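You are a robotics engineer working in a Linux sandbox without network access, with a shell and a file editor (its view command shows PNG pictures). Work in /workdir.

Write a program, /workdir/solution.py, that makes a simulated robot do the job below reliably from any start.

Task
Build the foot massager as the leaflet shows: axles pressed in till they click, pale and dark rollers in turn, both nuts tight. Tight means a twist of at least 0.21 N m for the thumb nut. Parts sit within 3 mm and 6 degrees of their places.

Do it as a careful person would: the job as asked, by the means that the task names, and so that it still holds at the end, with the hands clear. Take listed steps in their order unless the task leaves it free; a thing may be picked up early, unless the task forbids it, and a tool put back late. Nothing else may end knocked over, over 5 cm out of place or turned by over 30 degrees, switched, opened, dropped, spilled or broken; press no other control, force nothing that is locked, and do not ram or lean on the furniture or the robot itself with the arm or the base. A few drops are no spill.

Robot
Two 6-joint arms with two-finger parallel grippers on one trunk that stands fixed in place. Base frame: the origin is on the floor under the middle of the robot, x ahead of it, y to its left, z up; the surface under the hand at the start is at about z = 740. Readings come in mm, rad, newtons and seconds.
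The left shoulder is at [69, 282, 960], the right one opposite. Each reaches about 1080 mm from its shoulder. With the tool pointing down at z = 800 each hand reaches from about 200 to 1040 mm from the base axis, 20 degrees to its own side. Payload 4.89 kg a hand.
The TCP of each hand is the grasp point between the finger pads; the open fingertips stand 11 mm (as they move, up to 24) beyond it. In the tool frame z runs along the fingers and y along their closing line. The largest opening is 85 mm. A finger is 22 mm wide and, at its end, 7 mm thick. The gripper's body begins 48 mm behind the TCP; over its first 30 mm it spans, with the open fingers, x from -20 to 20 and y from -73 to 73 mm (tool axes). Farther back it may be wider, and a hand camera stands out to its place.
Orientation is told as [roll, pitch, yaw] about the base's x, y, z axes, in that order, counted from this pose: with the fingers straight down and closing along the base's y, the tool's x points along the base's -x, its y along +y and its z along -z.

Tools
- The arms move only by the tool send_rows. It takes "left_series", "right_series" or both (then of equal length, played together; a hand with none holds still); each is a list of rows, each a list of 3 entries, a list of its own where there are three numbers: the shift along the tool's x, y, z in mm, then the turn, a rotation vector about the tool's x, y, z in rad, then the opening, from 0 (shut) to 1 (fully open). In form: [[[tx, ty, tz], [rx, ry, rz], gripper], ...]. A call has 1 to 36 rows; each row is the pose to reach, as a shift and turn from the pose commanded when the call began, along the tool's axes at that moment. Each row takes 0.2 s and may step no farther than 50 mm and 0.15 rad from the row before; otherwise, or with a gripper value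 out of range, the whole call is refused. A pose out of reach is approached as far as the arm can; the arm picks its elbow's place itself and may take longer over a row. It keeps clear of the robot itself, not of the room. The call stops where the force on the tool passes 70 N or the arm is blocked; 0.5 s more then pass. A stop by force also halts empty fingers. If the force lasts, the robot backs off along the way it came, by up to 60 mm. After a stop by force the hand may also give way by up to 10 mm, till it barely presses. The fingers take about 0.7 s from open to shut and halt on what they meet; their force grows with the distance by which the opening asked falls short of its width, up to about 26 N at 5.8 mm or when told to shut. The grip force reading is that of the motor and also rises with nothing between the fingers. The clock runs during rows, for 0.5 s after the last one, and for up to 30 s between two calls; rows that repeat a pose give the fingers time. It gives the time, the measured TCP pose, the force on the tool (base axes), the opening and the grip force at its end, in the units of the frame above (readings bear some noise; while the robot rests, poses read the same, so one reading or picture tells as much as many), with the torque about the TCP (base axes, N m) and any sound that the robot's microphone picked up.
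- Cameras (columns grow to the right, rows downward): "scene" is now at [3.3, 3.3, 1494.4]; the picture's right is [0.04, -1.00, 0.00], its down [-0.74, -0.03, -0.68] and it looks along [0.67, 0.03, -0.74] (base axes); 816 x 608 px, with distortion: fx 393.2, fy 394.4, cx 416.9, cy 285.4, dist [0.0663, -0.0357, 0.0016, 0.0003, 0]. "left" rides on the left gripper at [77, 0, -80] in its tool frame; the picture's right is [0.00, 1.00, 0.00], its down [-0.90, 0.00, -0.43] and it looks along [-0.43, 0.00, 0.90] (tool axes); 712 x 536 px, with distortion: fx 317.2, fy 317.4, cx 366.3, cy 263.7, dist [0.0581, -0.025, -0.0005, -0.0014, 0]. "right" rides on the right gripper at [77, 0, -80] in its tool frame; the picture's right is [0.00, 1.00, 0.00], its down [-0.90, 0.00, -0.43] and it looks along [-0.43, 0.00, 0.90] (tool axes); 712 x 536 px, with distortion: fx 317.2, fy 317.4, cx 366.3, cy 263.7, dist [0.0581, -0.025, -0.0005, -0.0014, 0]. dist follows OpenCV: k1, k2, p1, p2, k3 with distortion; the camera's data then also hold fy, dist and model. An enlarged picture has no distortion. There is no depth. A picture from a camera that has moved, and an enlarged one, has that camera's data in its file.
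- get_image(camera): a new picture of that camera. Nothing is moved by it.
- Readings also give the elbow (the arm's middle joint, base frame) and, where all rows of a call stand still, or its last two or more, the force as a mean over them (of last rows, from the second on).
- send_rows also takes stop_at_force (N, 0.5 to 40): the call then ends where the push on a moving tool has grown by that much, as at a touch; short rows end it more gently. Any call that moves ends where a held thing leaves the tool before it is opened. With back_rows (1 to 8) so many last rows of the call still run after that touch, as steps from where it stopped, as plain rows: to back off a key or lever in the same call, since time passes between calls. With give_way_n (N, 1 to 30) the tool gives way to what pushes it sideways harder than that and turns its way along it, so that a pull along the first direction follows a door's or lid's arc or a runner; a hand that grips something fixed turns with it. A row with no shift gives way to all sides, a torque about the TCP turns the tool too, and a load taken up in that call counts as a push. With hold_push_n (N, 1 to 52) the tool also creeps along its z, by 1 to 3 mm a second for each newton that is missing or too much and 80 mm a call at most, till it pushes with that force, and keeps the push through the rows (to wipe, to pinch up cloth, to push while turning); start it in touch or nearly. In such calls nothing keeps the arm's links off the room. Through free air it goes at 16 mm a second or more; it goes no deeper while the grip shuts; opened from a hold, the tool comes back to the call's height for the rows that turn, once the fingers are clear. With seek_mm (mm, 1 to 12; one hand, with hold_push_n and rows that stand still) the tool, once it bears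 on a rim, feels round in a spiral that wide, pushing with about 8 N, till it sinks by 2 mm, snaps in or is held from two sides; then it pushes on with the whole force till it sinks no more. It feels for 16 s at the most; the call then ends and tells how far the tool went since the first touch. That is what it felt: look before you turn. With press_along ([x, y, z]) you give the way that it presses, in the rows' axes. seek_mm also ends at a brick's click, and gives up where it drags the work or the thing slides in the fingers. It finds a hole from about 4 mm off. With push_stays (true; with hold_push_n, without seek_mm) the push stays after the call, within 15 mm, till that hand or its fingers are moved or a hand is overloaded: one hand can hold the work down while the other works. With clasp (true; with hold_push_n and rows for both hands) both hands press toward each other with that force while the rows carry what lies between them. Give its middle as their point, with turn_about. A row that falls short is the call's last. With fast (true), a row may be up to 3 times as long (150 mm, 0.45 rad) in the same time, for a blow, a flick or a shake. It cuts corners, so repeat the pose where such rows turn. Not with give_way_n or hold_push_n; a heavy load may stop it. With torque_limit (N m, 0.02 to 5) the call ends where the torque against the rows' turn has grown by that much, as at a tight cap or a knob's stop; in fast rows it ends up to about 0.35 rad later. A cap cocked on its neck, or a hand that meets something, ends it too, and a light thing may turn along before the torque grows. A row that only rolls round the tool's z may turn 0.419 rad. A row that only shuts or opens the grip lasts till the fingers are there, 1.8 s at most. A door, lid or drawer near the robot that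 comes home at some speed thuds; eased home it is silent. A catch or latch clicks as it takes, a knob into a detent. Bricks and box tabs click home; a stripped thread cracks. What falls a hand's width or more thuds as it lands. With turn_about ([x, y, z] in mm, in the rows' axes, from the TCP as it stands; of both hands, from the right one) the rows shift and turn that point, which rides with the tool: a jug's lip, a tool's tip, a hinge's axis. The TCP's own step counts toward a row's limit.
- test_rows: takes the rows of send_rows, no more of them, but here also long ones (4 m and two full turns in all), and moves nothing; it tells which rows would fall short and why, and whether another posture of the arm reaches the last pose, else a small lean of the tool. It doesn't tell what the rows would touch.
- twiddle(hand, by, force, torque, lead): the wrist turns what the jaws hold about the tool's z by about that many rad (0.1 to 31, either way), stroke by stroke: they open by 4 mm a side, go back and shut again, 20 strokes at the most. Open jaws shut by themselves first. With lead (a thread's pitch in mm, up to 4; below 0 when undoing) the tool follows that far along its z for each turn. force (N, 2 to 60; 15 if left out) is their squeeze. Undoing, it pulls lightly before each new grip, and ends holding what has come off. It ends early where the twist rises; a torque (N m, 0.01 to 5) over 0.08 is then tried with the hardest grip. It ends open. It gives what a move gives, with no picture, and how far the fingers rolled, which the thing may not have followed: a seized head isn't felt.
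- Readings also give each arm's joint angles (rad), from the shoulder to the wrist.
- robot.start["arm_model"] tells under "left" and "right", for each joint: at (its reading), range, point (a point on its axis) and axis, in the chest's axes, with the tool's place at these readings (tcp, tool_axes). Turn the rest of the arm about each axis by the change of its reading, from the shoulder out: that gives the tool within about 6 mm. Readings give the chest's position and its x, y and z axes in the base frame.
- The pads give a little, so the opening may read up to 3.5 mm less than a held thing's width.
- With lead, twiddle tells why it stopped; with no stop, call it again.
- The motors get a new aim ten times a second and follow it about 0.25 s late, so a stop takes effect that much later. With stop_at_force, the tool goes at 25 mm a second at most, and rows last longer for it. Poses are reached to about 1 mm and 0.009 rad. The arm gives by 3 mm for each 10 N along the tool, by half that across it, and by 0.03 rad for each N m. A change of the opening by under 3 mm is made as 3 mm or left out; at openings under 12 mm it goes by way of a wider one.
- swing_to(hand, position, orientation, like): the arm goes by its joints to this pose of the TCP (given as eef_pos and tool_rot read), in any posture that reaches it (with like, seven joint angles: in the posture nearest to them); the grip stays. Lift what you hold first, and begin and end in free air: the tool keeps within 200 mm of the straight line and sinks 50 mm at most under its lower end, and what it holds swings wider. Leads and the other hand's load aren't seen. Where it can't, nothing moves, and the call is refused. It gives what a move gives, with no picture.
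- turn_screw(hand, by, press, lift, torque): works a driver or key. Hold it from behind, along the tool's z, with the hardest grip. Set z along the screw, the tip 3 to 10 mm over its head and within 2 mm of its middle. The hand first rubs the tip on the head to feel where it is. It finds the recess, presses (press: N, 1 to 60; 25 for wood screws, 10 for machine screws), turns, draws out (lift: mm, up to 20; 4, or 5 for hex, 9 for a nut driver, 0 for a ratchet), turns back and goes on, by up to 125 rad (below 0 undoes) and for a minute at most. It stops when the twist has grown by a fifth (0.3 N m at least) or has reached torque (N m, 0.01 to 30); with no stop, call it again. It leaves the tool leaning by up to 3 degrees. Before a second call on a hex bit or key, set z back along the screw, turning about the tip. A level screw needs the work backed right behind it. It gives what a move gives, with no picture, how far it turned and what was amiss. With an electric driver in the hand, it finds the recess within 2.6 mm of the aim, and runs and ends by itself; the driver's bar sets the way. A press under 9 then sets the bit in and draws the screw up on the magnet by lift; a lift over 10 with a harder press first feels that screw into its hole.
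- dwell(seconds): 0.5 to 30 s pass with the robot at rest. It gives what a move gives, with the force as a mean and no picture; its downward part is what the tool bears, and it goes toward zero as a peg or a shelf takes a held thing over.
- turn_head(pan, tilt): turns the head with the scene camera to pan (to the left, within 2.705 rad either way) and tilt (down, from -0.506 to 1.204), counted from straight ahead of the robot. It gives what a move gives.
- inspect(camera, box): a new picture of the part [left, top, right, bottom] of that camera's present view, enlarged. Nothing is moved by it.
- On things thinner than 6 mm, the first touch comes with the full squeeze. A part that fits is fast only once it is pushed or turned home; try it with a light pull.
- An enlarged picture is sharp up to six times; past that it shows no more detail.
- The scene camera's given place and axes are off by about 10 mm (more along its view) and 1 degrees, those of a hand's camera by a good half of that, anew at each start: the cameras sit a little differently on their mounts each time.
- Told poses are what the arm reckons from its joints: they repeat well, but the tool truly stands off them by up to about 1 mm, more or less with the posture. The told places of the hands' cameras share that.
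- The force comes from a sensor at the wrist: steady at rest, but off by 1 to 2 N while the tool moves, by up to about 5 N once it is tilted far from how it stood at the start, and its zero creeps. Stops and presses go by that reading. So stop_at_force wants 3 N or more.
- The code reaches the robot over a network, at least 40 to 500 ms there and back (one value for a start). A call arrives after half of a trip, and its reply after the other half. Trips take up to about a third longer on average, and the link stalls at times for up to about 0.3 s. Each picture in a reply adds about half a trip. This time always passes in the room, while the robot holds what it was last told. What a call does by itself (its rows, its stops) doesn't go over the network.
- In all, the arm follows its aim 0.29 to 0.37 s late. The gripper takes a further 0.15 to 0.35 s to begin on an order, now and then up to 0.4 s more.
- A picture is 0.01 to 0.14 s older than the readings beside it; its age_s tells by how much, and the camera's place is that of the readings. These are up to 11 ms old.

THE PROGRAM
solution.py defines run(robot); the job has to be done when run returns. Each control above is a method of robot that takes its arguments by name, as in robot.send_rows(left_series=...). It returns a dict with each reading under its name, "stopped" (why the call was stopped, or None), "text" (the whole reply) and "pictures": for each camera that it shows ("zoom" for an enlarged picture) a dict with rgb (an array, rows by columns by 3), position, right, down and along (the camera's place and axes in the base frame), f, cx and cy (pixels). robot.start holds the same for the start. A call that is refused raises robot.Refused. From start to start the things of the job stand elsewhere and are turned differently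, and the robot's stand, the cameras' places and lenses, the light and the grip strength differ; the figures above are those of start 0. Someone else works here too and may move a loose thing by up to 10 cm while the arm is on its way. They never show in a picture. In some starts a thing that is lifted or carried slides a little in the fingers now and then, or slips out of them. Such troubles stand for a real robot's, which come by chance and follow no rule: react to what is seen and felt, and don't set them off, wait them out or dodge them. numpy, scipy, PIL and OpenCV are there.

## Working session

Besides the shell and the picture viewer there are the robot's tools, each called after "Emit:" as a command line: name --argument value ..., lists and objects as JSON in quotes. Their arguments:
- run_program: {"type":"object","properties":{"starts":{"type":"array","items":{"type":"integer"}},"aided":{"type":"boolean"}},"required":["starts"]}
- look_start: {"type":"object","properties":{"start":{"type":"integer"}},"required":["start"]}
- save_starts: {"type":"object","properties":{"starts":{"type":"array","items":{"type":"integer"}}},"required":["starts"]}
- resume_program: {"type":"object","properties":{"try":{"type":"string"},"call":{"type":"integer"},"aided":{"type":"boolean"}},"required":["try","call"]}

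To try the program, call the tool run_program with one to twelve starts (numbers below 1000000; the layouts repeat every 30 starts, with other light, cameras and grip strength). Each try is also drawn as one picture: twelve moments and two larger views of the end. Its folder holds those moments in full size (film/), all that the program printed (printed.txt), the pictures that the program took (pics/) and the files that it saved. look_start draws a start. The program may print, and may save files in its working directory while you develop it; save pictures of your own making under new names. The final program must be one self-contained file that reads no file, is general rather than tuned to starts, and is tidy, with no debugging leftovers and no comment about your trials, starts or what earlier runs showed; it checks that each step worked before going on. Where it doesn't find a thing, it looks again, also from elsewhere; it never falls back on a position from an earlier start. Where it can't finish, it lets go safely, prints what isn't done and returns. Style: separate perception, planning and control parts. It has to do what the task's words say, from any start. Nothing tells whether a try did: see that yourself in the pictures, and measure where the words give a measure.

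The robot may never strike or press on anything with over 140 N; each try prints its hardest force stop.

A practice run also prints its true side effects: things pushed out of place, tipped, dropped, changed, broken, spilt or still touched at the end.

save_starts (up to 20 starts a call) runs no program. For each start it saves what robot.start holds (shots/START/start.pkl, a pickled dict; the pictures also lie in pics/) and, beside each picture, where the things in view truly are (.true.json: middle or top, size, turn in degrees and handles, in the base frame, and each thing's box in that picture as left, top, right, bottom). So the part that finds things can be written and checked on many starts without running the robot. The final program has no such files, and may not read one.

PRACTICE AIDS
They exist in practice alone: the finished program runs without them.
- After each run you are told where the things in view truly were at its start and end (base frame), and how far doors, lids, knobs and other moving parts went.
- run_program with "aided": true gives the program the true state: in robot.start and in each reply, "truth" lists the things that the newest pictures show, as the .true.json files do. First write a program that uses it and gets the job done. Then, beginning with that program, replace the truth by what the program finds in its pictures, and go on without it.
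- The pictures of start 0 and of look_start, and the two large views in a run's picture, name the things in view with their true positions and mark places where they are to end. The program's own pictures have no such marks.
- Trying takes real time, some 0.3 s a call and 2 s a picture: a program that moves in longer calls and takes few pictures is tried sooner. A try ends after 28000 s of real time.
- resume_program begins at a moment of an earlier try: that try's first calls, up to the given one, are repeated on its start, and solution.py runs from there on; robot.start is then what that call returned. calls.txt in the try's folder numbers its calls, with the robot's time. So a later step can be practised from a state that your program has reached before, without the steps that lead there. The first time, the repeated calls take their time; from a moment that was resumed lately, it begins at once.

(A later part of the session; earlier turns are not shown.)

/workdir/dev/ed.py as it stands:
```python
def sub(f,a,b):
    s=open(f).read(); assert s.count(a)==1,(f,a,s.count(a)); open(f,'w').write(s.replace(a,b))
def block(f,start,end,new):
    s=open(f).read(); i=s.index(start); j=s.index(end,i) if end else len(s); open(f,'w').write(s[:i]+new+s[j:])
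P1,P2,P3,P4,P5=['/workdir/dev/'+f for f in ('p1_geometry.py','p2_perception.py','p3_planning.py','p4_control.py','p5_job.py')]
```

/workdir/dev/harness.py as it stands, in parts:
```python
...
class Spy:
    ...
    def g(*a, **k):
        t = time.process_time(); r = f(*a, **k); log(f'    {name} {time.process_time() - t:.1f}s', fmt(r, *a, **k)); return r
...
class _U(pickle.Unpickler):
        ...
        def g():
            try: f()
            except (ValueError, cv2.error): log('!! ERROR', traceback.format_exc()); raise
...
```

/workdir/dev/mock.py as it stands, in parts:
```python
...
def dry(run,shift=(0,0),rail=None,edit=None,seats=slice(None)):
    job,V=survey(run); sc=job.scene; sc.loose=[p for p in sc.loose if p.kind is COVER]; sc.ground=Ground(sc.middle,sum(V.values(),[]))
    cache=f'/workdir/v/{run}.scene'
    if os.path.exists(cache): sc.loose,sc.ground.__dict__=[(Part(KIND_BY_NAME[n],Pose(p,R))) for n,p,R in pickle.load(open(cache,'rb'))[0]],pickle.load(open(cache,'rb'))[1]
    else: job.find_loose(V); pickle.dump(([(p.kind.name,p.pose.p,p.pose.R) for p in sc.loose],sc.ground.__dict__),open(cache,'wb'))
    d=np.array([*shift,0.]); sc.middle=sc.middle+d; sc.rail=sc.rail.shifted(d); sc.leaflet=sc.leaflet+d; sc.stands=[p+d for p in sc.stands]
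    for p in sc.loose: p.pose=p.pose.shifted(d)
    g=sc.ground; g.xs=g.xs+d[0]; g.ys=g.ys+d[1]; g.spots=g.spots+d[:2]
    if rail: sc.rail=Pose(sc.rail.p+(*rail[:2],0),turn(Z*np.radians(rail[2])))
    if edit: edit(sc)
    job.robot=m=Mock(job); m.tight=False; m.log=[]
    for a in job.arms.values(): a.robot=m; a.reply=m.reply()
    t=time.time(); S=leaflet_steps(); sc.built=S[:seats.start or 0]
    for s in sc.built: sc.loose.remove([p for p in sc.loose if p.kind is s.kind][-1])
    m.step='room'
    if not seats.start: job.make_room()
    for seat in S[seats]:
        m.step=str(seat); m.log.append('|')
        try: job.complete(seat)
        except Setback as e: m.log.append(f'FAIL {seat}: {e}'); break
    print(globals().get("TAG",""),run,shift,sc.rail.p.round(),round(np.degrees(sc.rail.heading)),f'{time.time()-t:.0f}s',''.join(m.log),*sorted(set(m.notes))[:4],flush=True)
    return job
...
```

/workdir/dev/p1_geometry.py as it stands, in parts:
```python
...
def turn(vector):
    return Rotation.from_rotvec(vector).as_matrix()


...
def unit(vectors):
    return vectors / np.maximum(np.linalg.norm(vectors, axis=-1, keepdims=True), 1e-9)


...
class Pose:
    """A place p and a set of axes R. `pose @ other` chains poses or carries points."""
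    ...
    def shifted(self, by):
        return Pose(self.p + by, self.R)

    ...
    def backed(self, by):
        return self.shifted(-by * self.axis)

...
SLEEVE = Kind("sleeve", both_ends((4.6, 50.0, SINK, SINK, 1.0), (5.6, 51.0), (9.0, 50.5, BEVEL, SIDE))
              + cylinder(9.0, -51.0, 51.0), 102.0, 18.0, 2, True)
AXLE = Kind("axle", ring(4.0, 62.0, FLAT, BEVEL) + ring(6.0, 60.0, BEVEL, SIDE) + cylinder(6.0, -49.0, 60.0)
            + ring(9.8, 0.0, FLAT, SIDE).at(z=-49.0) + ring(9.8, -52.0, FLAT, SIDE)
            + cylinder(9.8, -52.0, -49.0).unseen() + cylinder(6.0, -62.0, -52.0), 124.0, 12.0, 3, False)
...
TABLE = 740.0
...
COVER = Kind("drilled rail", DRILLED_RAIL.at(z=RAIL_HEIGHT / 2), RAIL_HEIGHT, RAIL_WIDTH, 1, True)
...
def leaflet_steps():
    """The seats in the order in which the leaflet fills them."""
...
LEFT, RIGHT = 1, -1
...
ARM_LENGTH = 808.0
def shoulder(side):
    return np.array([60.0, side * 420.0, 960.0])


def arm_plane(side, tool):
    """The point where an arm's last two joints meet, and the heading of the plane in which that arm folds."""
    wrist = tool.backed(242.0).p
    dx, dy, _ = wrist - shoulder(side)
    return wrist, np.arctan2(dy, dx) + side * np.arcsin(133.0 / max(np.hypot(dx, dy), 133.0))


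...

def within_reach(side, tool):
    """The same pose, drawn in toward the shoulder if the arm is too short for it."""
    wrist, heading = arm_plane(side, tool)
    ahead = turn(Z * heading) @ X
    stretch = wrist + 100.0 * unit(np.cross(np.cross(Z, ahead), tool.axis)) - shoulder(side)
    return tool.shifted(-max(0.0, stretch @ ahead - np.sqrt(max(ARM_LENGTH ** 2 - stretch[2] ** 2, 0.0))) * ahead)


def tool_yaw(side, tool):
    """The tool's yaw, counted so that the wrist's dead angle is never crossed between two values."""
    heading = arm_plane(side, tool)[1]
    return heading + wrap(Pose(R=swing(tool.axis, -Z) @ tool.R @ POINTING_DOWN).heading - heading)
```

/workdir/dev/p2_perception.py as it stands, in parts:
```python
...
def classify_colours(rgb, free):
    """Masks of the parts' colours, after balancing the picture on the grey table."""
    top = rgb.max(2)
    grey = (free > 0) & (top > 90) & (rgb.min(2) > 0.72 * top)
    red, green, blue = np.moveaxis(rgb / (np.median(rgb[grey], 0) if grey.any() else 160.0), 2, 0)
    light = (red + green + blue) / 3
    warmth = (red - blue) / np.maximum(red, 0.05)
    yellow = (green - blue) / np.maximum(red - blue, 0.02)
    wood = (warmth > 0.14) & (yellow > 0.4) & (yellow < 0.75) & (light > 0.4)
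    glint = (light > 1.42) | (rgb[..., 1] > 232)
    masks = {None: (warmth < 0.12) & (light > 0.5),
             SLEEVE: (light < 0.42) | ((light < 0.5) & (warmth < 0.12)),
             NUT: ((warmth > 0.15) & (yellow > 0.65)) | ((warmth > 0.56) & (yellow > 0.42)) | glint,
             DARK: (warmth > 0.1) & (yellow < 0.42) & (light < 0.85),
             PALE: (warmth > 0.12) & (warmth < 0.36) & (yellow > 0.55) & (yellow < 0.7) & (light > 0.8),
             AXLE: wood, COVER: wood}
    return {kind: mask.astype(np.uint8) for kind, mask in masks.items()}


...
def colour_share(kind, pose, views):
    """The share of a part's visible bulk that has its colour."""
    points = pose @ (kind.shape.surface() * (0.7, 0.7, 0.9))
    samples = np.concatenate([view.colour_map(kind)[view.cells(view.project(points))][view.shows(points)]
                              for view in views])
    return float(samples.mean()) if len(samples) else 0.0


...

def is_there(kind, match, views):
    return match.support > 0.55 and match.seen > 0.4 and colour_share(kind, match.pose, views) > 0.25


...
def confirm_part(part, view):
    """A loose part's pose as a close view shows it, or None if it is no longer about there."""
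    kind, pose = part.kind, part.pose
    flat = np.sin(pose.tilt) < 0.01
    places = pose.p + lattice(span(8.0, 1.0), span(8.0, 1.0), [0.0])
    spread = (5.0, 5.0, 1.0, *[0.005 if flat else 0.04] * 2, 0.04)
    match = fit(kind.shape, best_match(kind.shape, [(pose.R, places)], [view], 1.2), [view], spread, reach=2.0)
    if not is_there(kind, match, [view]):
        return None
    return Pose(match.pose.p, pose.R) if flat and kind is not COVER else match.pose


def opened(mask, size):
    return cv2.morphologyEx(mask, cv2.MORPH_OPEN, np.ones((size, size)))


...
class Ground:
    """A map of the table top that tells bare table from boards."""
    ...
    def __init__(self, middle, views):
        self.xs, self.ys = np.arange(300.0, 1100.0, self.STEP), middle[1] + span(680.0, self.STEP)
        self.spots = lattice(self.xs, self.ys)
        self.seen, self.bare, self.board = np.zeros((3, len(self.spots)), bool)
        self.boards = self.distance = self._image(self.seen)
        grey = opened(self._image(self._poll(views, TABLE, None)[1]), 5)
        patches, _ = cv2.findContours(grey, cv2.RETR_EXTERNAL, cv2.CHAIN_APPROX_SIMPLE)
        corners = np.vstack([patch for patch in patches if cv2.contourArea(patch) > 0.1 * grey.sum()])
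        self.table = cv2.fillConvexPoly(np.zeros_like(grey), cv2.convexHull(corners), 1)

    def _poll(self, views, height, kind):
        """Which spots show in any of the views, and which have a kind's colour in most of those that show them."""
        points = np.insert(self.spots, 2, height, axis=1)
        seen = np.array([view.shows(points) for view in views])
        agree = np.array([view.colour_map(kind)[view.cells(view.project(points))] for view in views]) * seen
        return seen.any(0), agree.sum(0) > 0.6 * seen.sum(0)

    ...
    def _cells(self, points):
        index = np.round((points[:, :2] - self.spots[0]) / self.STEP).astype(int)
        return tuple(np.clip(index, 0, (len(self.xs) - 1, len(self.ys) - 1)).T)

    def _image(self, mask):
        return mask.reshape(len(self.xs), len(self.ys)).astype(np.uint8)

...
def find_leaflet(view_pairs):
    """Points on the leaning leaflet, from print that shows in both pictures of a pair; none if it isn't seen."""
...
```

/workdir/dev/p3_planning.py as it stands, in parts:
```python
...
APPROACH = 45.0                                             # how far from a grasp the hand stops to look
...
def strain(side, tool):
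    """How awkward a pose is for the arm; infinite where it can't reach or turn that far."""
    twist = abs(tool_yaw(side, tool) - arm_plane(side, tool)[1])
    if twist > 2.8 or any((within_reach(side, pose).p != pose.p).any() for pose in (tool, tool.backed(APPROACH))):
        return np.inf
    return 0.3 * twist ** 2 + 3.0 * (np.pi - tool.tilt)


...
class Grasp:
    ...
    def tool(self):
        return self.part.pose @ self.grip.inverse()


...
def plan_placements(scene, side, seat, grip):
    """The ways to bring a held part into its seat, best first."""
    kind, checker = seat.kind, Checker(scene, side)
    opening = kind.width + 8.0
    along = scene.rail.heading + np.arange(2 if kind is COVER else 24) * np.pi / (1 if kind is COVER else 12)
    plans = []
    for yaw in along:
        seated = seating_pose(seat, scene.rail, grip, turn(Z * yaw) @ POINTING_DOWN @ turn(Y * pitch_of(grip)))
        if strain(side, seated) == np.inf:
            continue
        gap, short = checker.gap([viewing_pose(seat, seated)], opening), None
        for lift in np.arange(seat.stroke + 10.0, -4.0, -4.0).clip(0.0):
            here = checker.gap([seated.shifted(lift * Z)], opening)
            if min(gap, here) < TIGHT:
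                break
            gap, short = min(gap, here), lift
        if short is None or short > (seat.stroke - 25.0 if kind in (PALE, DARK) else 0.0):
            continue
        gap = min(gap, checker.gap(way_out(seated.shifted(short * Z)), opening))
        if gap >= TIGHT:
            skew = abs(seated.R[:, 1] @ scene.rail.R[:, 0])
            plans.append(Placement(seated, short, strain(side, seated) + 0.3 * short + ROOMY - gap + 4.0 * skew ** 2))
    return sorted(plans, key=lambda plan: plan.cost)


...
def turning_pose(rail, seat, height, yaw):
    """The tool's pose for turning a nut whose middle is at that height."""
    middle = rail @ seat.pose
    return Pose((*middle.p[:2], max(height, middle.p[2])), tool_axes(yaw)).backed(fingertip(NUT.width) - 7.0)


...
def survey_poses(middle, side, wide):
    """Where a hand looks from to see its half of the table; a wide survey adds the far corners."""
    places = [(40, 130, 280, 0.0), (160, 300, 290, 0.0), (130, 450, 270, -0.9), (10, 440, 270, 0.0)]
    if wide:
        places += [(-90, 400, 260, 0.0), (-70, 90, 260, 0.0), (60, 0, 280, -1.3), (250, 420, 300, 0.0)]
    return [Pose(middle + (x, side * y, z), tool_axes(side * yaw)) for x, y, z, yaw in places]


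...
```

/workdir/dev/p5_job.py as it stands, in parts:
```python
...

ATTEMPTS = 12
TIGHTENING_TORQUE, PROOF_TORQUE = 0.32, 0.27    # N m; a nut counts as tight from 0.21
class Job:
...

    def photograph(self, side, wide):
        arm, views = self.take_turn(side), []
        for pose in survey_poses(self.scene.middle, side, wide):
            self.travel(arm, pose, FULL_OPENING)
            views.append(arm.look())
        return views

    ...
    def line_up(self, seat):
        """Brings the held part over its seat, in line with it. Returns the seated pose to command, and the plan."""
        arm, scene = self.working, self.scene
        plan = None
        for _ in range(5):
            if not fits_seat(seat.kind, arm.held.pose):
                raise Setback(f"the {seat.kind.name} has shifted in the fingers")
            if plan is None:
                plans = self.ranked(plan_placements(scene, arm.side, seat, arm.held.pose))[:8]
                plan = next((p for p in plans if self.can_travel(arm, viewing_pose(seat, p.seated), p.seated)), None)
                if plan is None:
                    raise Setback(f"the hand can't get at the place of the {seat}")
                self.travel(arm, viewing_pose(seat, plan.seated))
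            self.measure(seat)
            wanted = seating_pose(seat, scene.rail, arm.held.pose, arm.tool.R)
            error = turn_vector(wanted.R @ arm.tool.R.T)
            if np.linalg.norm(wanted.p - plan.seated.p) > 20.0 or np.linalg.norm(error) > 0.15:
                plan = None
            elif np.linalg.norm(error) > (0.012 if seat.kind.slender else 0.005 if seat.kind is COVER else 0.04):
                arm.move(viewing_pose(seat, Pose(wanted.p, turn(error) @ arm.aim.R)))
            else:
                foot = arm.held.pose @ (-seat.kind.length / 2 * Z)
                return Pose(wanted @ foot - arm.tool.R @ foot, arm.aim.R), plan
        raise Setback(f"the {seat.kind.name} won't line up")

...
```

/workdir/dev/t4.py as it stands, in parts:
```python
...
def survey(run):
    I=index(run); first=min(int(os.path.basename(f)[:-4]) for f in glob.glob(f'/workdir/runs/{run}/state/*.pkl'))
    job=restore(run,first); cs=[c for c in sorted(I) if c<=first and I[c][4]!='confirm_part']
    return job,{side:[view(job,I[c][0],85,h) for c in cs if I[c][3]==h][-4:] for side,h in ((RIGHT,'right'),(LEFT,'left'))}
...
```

View /workdir/v/a.png

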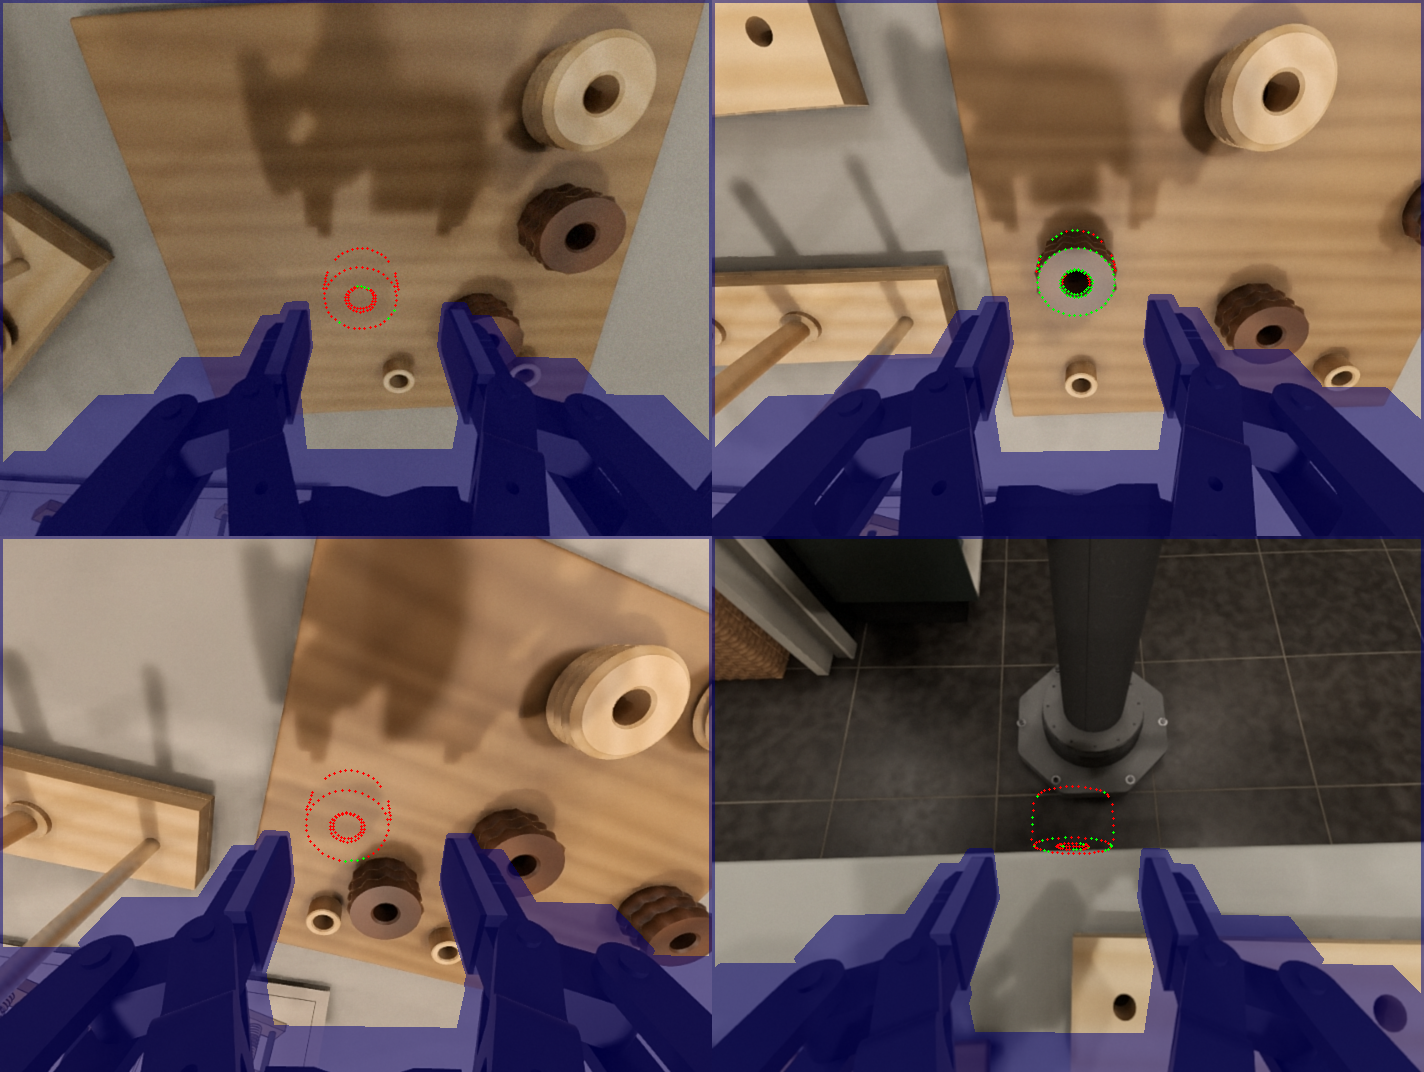

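```bash
cd /workdir; grep -E "track_assembly" runs/018_start41/log.txt | sed -E 's/.*at //' | uniq | tr '\n' ' ' | cut -c1-2500; echo; f(){ awk -v a=$2 -v b=$3 '{ if (match($0,/^  #[0-9]+/)) n=substr($0,4,RLENGTH-3)+0 } n>=a && n<=b' runs/018_start$1/log.txt | cut -c1-210; echo; }; f 41 506 520; grep -E "^== " runs/018_start41/log.txt | tail -12;  grep -h seated_match runs/018*/log.txt | sed -E 's/.*s (right|left|middle)? ?//; s/ of layer .//; s/ d\[.*//' | sort | awk '{k=$1; print}' | awk '{n[$1]++; if(n[$1]<=4) print}'
```

```text
[681.03  83.73 757.76] [680.53  84.01 757.78] [680.94  83.69 757.52] [681.03  83.9  757.31] [681.49  83.89 757.07] [681.81  83.85 757.35] [681.68  84.   757.9 ] [681.52  84.01 757.28] [681.96  84.17 757.52] [681.67  84.34 758.1 ] [681.57  84.45 758.01] [681.12  84.28 758.48] [681.23  84.37 757.92] [680.83  84.13 757.83] [681.33  84.33 757.93] [681.01  84.49 758.11] [681.16  84.41 757.79] [681.13  84.38 758.24] [681.15  84.4  757.85] [681.05  84.57 758.  ] [681.08  84.56 757.86] [681.1   84.21 758.14] [681.31  84.38 757.69] [681.99  84.28 757.82] [681.72  84.3  757.44] [681.79  84.06 757.47] [681.84  84.23 757.3 ] [681.54  84.05 757.62] [681.55  84.06 757.88] [681.82  84.11 758.08] [681.46  84.32 757.62] [681.49  84.48 758.07] [682.09  83.92 757.74] [682.17  84.12 757.63] [681.46  84.29 758.17] [681.81  84.44 758.14] [682.01  83.79 757.78] [681.94  84.15 757.57] [681.75  84.2  757.86] [681.17  84.39 758.52] [681.12  84.29 757.88] [680.87  84.51 758.47] [680.71  84.68 758.49] [680.79  84.51 758.38] [682.22  91.99 758.36] [682.95  92.17 758.24] [683.3   91.71 757.85] [683.31  91.55 757.82] [683.74  91.52 757.65] [683.38  91.62 757.5 ] [682.44  91.83 758.13] [682.69  91.68 758.13] [682.68  91.77 758.24] [682.57  91.55 758.2 ] [683.39  91.91 758.51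] [683.31  91.89 758.58] [683.09  91.9  758.85] [683.43  92.   758.12] [682.68  91.75 758.52] [682.75  91.4  758.12] [682.98  91.27 758.11] [682.64  90.41 757.66] [682.45  90.87 758.44] [682.02  90.81 757.98] [682.13  90.7  757.93] 

  #506 1314.6 send r n2  [657.8, 180.4, 1020.9] [0.007, 0.054, 1.463] F [-0.4, 0.6, 0.0] M 0.02 w 18.0 29.0  
  #507 look d[ 0.61 -0.68  0.15] r[  1.51   5.62 -11.07]
    locate_held 0.3s s0.94 v0.80 d[ 0.1  -0.02 -0.2 ] r[-0.77 -0.91 -0.04] grip [-2.59  0.31 49.12]
    track_level 0.2s 4 s0.68 v0.78
    track_level 0.3s 110 s0.68 v0.78
    track_assembly 0.6s d[ 0.08 -0.16 -0.11] r[-0.21 -0.01  0.73] at [680.79  84.51 758.38]
  #509 1317.8 send r n2  [671.0, 177.6, 1000.0] [0.007, 0.054, 1.463] F [-0.7, 0.3, 0.3] M 0.03 w 18.0 28.9  
  #510 1322.6 send r n31 {'stop_at_force': 7.0} [682.2, 186.3, 916.9] [0.007, 0.052, 1.462] F [-0.3, 0.5, 1.5] M 0.03 w 18.0 29.2 stopped in row 20 (right hand): TOUCH 
  #511 1333.1 send r n3 {'hold_push_n': 8.0, 'seek_mm': 3.0} [684.0, 180.9, 858.1] [0.016, 0.058, 1.463] F [-0.3, 0.2, 1.0] M 0.03 w 18.0 28.8 stopped in row 3 (right hand): it sank and bears again, or is held 
  #512 1334.6 send r n1  [684.0, 180.9, 858.1] [0.016, 0.058, 1.463] F [-0.6, 0.1, 0.4] M 0.03 w 26.7 0.0  
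  #513 1336.0 send r n2  [685.0, 183.6, 902.7] [0.016, 0.057, 1.464] F [-0.6, -0.3, 0.0] M 0.03 w 26.7 0.0  
  #514 look d[-0.03  0.28 -0.37] r[ 0.25 -0.24  0.51]
    track_level 0.4s 4 s0.31 v0.61
    track_level 0.2s 110 s0.59 v0.63
    track_assembly 0.7s d[ 1.43  7.47 -0.02] r[ 0.52  0.24 -5.41] at [682.22  91.99 758.36]
    seated_match 0.0s left sleeve s0.23 v1.00 c0.52 d[-0.16 -0.03 -0.21]
!! SETBACK the left sleeve doesn't show in its place
== recover left sleeve (call 514, t 1336.0)
  #515 1338.6 send r n1  [684.9, 183.4, 902.6] [0.016, 0.058, 1.463] F [-0.7, 0.0, -0.6] M 0.03 w 36.0 0.1  
  #516 1339.9 send r n2  [684.3, 185.2, 947.5] [0.016, 0.058, 1.463] F [-0.5, 0.3, 0.4] M 0.03 w 36.0 0.1  
  #517 1341.5 send r n3  [664.5, 170.3, 1019.6] [0.016, 0.058, 1.463] F [0.1, 0.4, -0.3] M 0.02 w 36.0 0.1  
  #518 1345.1 send r n13  [672.8, -54.5, 1020.2] [0.0, 0.005, 0.004] F [-0.1, 0.7, 0.1] M 0.01 w 85.2 0.0  
  #519 look d[0.26 0.51 0.02] r[-0.07  4.26  3.86]
  #520 1348.6 send r n10  [792.6, -225.4, 1029.9] [0.004, -0.002, -0.003] F [-0.4, 0.3, 0.2] M 0.02 w 85.2 0.1  

== recover left dark roller of layer 4 (call 428, t 1088.7)
== left dark roller of layer 4 (call 449, t 1166.9)
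== right sleeve (call 467, t 1212.0)
== left sleeve (call 485, t 1258.0)
== recover left sleeve (call 514, t 1336.0)
== left sleeve (call 555, t 1427.1)
== drilled rail (call 571, t 1481.3)
== right nut (call 595, t 1548.0)
== tighten right nut (call 613, t 1603.7)
== left nut (call 646, t 1847.8)
== tighten left nut (call 681, t 1958.6)
== END rss 387 cpu 421.123428896
axle s0.72 v1.00 c0.98
axle s0.73 v1.00 c0.96
axle s0.74 v1.00 c0.98
axle s0.75 v1.00 c0.98
dark roller s0.23 v1.00 c0.00
dark roller s0.23 v1.00 c0.00
dark roller s0.23 v1.00 c0.00
dark roller s0.26 v1.00 c0.00
drilled rail s0.20 v0.85 c0.40
drilled rail s0.21 v0.93 c0.33
drilled rail s0.26 v1.00 c0.30
drilled rail s0.93 v0.93 c0.99
nut s0.16 v1.00 c0.02
nut s0.68 v0.17 c0.00
nut s0.78 v0.51 c1.00
nut s0.85 v1.00 c0.95
pale roller s0.57 v1.00 c0.29
pale roller s0.57 v1.00 c0.36
pale roller s0.59 v1.00 c0.71
pale roller s0.61 v1.00 c0.51
sleeve s0.21 v1.00 c0.00
sleeve s0.23 v1.00 c0.52
sleeve s0.24 v1.00 c0.00
sleeve s0.30 v1.00 c0.50
```

```bash
cd /workdir; cat > dev/y.py <<'E'
exec(open('/workdir/dev/t4.py').read())
import multiprocessing as mp
def go(run):
    job,V=survey(run); views=sum(V.values(),[]); g=Ground(job.scene.middle,views)
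    seen,grey=g._poll(views,TABLE,None); _,dark=g._poll(views,TABLE,SLEEVE)
    im=np.zeros((*g.table.shape,3),np.uint8); im[g._image(seen)>0]=(90,90,90); im[g._image(grey)>0]=(200,200,200); im[g._image(dark)>0]=(90,0,0)
    cv2.drawContours(im,cv2.findContours(g.table,0,1)[0],-1,(0,0,255),1)
    L=find_leaflet([(s[0],s[k]) for s in V.values() for k in (1,3)]); im[g._cells(L)]=(255,0,255)
    return cv2.resize(im[::-1,::-1],None,fx=1.5,fy=1.5,interpolation=0)
R=['015_start0','017_start1','017_start2','016_start3','016_start4','017_start5','017_start9','018_start36','018_start37','018_start40','018_start41','015_start9']
with mp.Pool(4) as P: out=P.map(go,R)
cv2.imwrite('/workdir/v/a.png',np.vstack([np.hstack(out[i:i+3]) for i in range(0,12,3)]))
E
python3 dev/y.py
```

```text
(no output)
```

View /workdir/v/a.png

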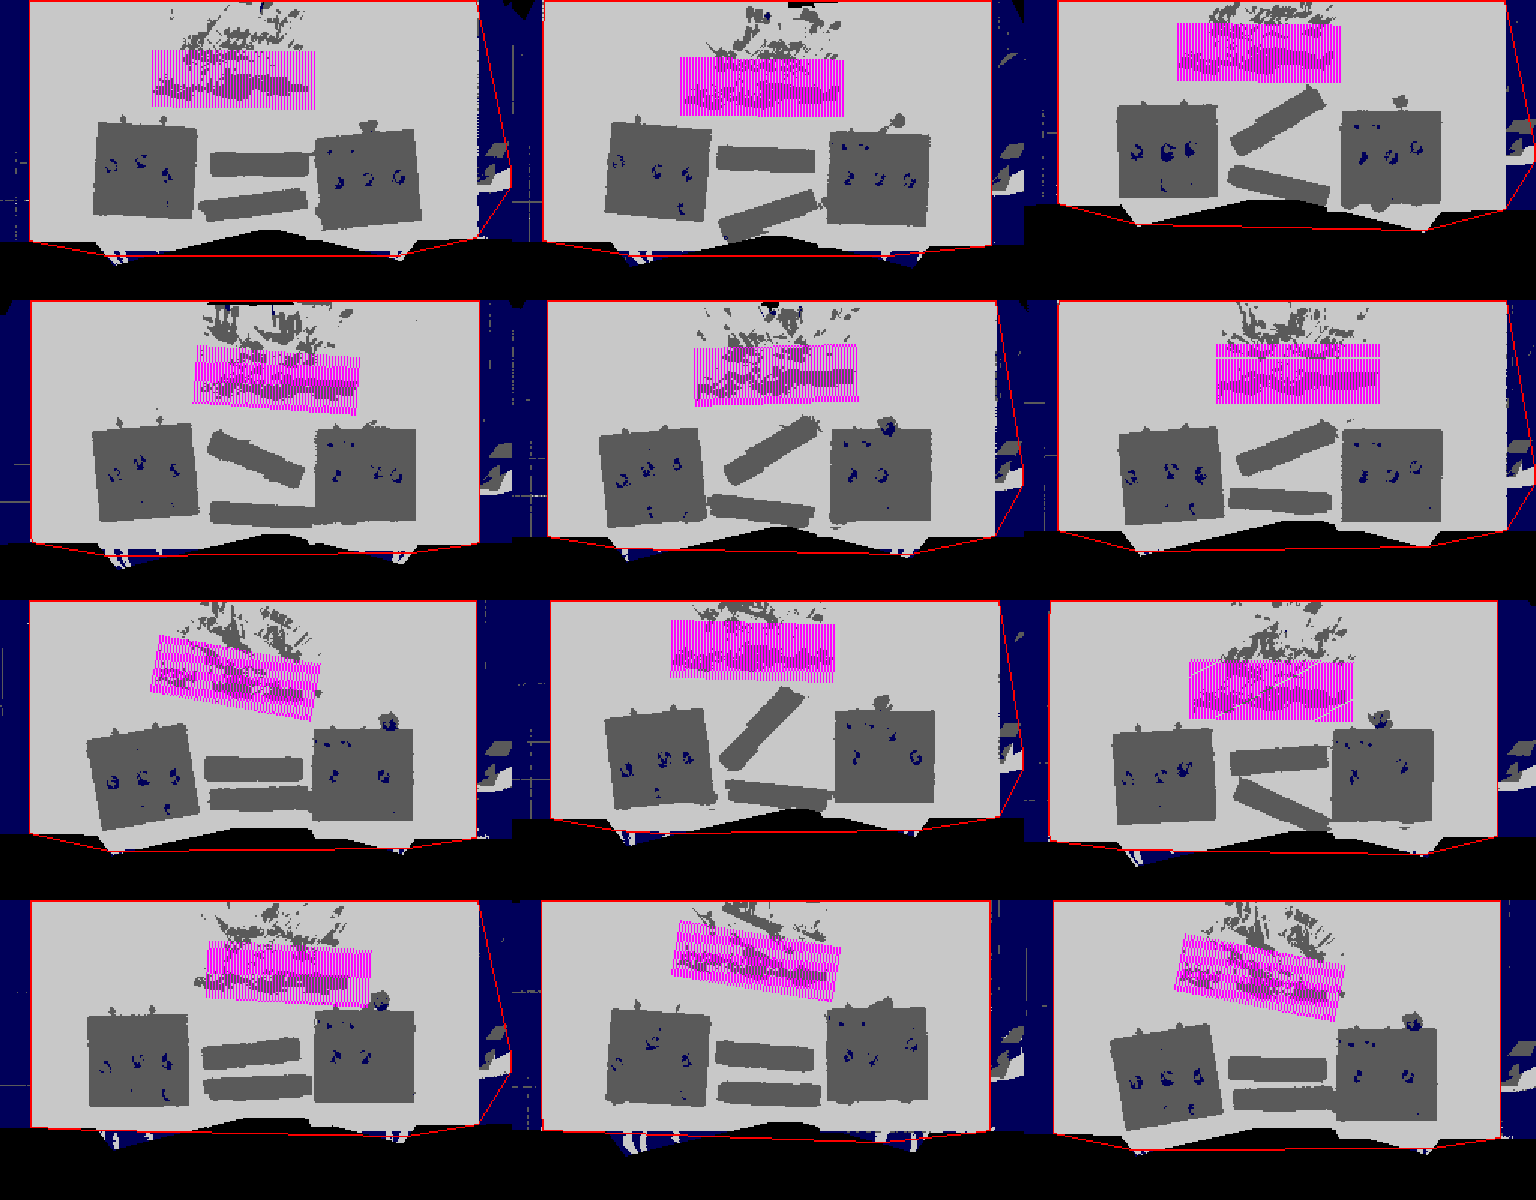

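```bash
cd /workdir; python3 - <<'E'
exec(open('/workdir/dev/ed.py').read())
sub(P2,"grey = opened(self._image(self._poll(views, TABLE, None)[1]), 5)","grey = opened(self._image(self._poll(views, TABLE, None)[1]), 9)")
sub(P2,"DARK: (warmth > 0.1) & (yellow < 0.42) & (light < 0.85),","DARK: (warmth > 0.08) & (light < np.where(yellow < 0.3, 1.05, 0.85)) & (yellow < 0.42),")
sub(P2,'''def is_there(kind, match, views):
    return match.support > 0.55 and match.seen > 0.4 and colour_share(kind, match.pose, views) > 0.25
''','''def is_there(kind, match, views, colour=0.25):
    return match.support > 0.55 and match.seen > 0.4 and colour_share(kind, match.pose, views) > colour
''')
sub(P2,"if not is_there(kind, match, [view]):","if not is_there(kind, match, [view], colour=0.1):")
# reach
block(P1,'def within_reach(side, tool):','def tool_yaw(','''def overreach(side, tool):
    """By how much an arm is too short for a pose; below zero where it has length to spare."""
    wrist, heading = arm_plane(side, tool)
    ahead = turn(Z * heading) @ X
    stretch = wrist + 100.0 * unit(np.cross(np.cross(Z, ahead), tool.axis)) - shoulder(side)
    return stretch @ ahead - np.sqrt(max(ARM_LENGTH ** 2 - stretch[2] ** 2, 0.0))


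def within_reach(side, tool):
    """The same pose, drawn in toward the shoulder if the arm is too short for it."""
    return tool.shifted(-max(0.0, overreach(side, tool)) * turn(Z * arm_plane(side, tool)[1]) @ X)


''')
sub(P3,"if twist > 2.8 or any((within_reach(side, pose).p != pose.p).any() for pose in (tool, tool.backed(APPROACH))):","if twist > 2.8 or max(overreach(side, tool), overreach(side, tool.backed(APPROACH))) > 0.0:")
sub(P3,'''        if strain(side, seated) == np.inf:
            continue
        gap, short''','''        if strain(side, seated) == np.inf or overreach(side, seated.shifted((seat.stroke + 8.0) * Z)) > -3.0:
            continue
        gap, short''')
sub(P5,'''        plan = None
        for _ in range(5):
            if not fits_seat''','''        plan, tolerance = None, {AXLE: 0.009, SLEEVE: 0.009, COVER: (0.012, 0.012, 0.005)}.get(seat.kind, 0.03)
        for leeway in (1.0, 1.2, 1.5, 2.0, 2.5):
            if not fits_seat''')
sub(P5,'''            if np.linalg.norm(wanted.p - plan.seated.p) > 20.0 or np.linalg.norm(error) > 0.15:
                plan = None
            elif np.linalg.norm(error) > (0.012 if seat.kind.slender else 0.005 if seat.kind is COVER else 0.04):
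''','''            strayed = np.linalg.norm(wanted.p - plan.seated.p) > 20.0 or np.linalg.norm(error) > 0.15
            if strayed or overreach(arm.side, wanted.shifted((seat.stroke + 8.0) * Z)) > 0.5:
                plan = None
            elif (np.abs(error) / leeway > tolerance).any():
''')
sub(P5,'ATTEMPTS = 12','ATTEMPTS = 10')
sub(P5,'''        for pose in survey_poses(self.scene.middle, side, wide):
''','''        middle = self.scene.middle + min(self.setbacks, 4) * self.dice.uniform((-12, -12, -5), (12, 12, 5))
        for pose in survey_poses(middle, side, wide):
''')
sub(P5,'''    def photograph(self, side, wide):
''','''    def photograph(self, side, wide):
        """Views of one half of the table; after setbacks they are taken from somewhat other places."""
''')
E
cat > dev/x.py <<'E'
exec(open('/workdir/dev/t4.py').read())
for h in (45,60,75,90,105,120,135):
  for x in (750,775):
    row=[]
    for y in (-120,-80,-40,0,40,80,120):
        rail=Pose((x,y,758),turn(Z*np.radians(h)))
        row.append(max(overreach(LEFT if s.x>0 else RIGHT,turning_pose(rail,s,0,0).backed(25)) for s in leaflet_steps()[-2:]))
    print(h,x,np.round(row))
E
python3 dev/x.py; grep -h "test " runs/01[678]*/log.txt | head -5
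```

```text
45 750 [  6. -14. -33. -51. -66. -80. -93.]
45 775 [ 28.   8. -10. -27. -43. -56. -68.]
60 750 [ -22.  -43.  -61.  -78.  -94. -107. -114.]
60 775 [ -1. -20. -38. -55. -70. -83. -93.]
75 750 [ -51.  -71.  -90. -107. -122. -120.  -99.]
75 775 [-29. -49. -67. -84. -99. -98. -77.]
90 750 [ -77.  -97. -117. -134. -117.  -97.  -77.]
90 775 [ -55.  -75.  -94. -111.  -94.  -75.  -55.]
105 750 [ -99. -120. -122. -107.  -90.  -71.  -51.]
105 775 [-77. -98. -99. -84. -67. -49. -29.]
120 750 [-114. -107.  -94.  -78.  -61.  -43.  -22.]
120 775 [-93. -83. -70. -55. -38. -20.  -1.]
135 750 [-93. -80. -66. -51. -33. -14.   6.]
135 775 [-68. -56. -43. -27. -10.   8.  28.]
```

```bash
cd /workdir; python3 - <<'E'
exec(open('/workdir/dev/ed.py').read())
sub('/workdir/dev/mock.py',"    cache=f'/workdir/v/{run}.scene'","    sc.leaflet=find_leaflet([(s[0],s[k]) for s in V.values() for k in (1,3)])\n    cache=f'/workdir/v/{run}.scene'")
E
rm -f v/*.scene; cat > dev/x.py <<'E'
exec(open('/workdir/dev/mock.py').read())
import multiprocessing as mp
R=['015_start0','017_start1','017_start2','016_start3','016_start4','017_start5','017_start9','018_start36','018_start37','018_start40','018_start41']
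def go(r): dry(r)
with mp.Pool(4) as P: P.map(go,R,1)
E
time python3 dev/x.py
```

```text
 016_start3 (0, 0) [671.  29. 757.] 69 163s |L|L|L|L|L|L|L|L|L|R|R|R|R|R|R|R|R|R|R|R
 015_start0 (0, 0) [658.  13. 758.] 89 160s |L|L|L|L|L|L|L|L|L|R|R|R|R|R|R|R|R|L|R|R
 017_start1 (0, 0) [671. 132. 757.] 87 178s |L|L|L|L|L|L|L|L|L|R|R|R|R|R|R|R|L|R|R|Rv[531, 37]L
 017_start2 (0, 0) [772. -60. 757.] 120 232s |L-20|L|L|R|R|R|R|R|R|R|L|L|Lv[691, -106]R|L|L|R|R|R|R|R-70v[881, -396]R
 016_start4 (0, 0) [694. -68. 758.] 120 138s |L|L|L|L|L|L|L|L|L|R|R|R|R|R|R|R|R|L|R|R
 017_start9 (0, 0) [647.  27. 757.] 89 139s |L|L|L|L|L|L|L|L|L|R|R|R|R|R|R|R|R|L|R|R
 017_start5 (0, 0) [700.  21. 756.] 109 157s |L|L|L|L|L|L|L|L|L|R|R|R|R|R|R|R|R|L|R|R
 018_start36 (0, 0) [753.  19. 757.] 136 163s |L|L|L|L|L|L|L|L|L|R|R|R|R|R|R|R|R|R|R|R
Still running in the background as job /tmp/bash_jobs.1000/491e07856f3a (pid 6091).
```

```bash
cat /tmp/bash_jobs.1000/491e07856f3a/stdout; ls /tmp/bash_jobs.1000/491e07856f3a; ps aux | grep -c python; ps aux | grep python | head; cd /workdir; awk 'length>120' dev/p[1-5]*.py; wc -l dev/p[1-5]*.py; cat dev/build.py
```

```text
 016_start3 (0, 0) [671.  29. 757.] 69 163s |L|L|L|L|L|L|L|L|L|R|R|R|R|R|R|R|R|R|R|R
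 015_start0 (0, 0) [658.  13. 758.] 89 160s |L|L|L|L|L|L|L|L|L|R|R|R|R|R|R|R|R|L|R|R
 017_start1 (0, 0) [671. 132. 757.] 87 178s |L|L|L|L|L|L|L|L|L|R|R|R|R|R|R|R|L|R|R|Rv[531, 37]L
 017_start2 (0, 0) [772. -60. 757.] 120 232s |L-20|L|L|R|R|R|R|R|R|R|L|L|Lv[691, -106]R|L|L|R|R|R|R|R-70v[881, -396]R
 016_start4 (0, 0) [694. -68. 758.] 120 138s |L|L|L|L|L|L|L|L|L|R|R|R|R|R|R|R|R|L|R|R
 017_start9 (0, 0) [647.  27. 757.] 89 139s |L|L|L|L|L|L|L|L|L|R|R|R|R|R|R|R|R|L|R|R
 017_start5 (0, 0) [700.  21. 756.] 109 157s |L|L|L|L|L|L|L|L|L|R|R|R|R|R|R|R|R|L|R|R
 018_start36 (0, 0) [753.  19. 757.] 136 163s |L|L|L|L|L|L|L|L|L|R|R|R|R|R|R|R|R|R|R|R
 018_start37 (0, 0) [670. -37. 757.] 93 172s |L|L|L|L|L|L|L|L|L|R|R|R|R|R|R|R|R|R|R|R
 018_start40 (0, 0) [688. -12. 757.] 96 157s |L|L|L|L|L|L|L|L|L|R|R|R|R|R|R|R|R|R|R|R
pid
stderr
stdout
waiter
7
agent     6134  0.0  0.0   4320  2676 ?        S    23:58   0:00 grep python
  393 dev/p1_geometry.py
  600 dev/p2_perception.py
  404 dev/p3_planning.py
  173 dev/p4_control.py
  459 dev/p5_job.py
 2029 total
"""build.py [final | TRY CALL] [extra.py]"""
import sys
D='/workdir/dev/'
src=''.join(open(D+f).read() for f in ('p1_geometry.py','p2_perception.py','p3_planning.py','p4_control.py','p5_job.py'))
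a=sys.argv[1:]
if a[:1]!=['final']:
    extra=open(a.pop()).read() if a and a[-1].endswith('.py') else 'def main(job): job.run()\n'
    src+=open(D+'harness.py').read()+f'RESUME = {(a[0],int(a[1])) if a else None}\n'+extra
compile(src,'solution.py','exec')
open('/workdir/solution.py','w').write(src)
```

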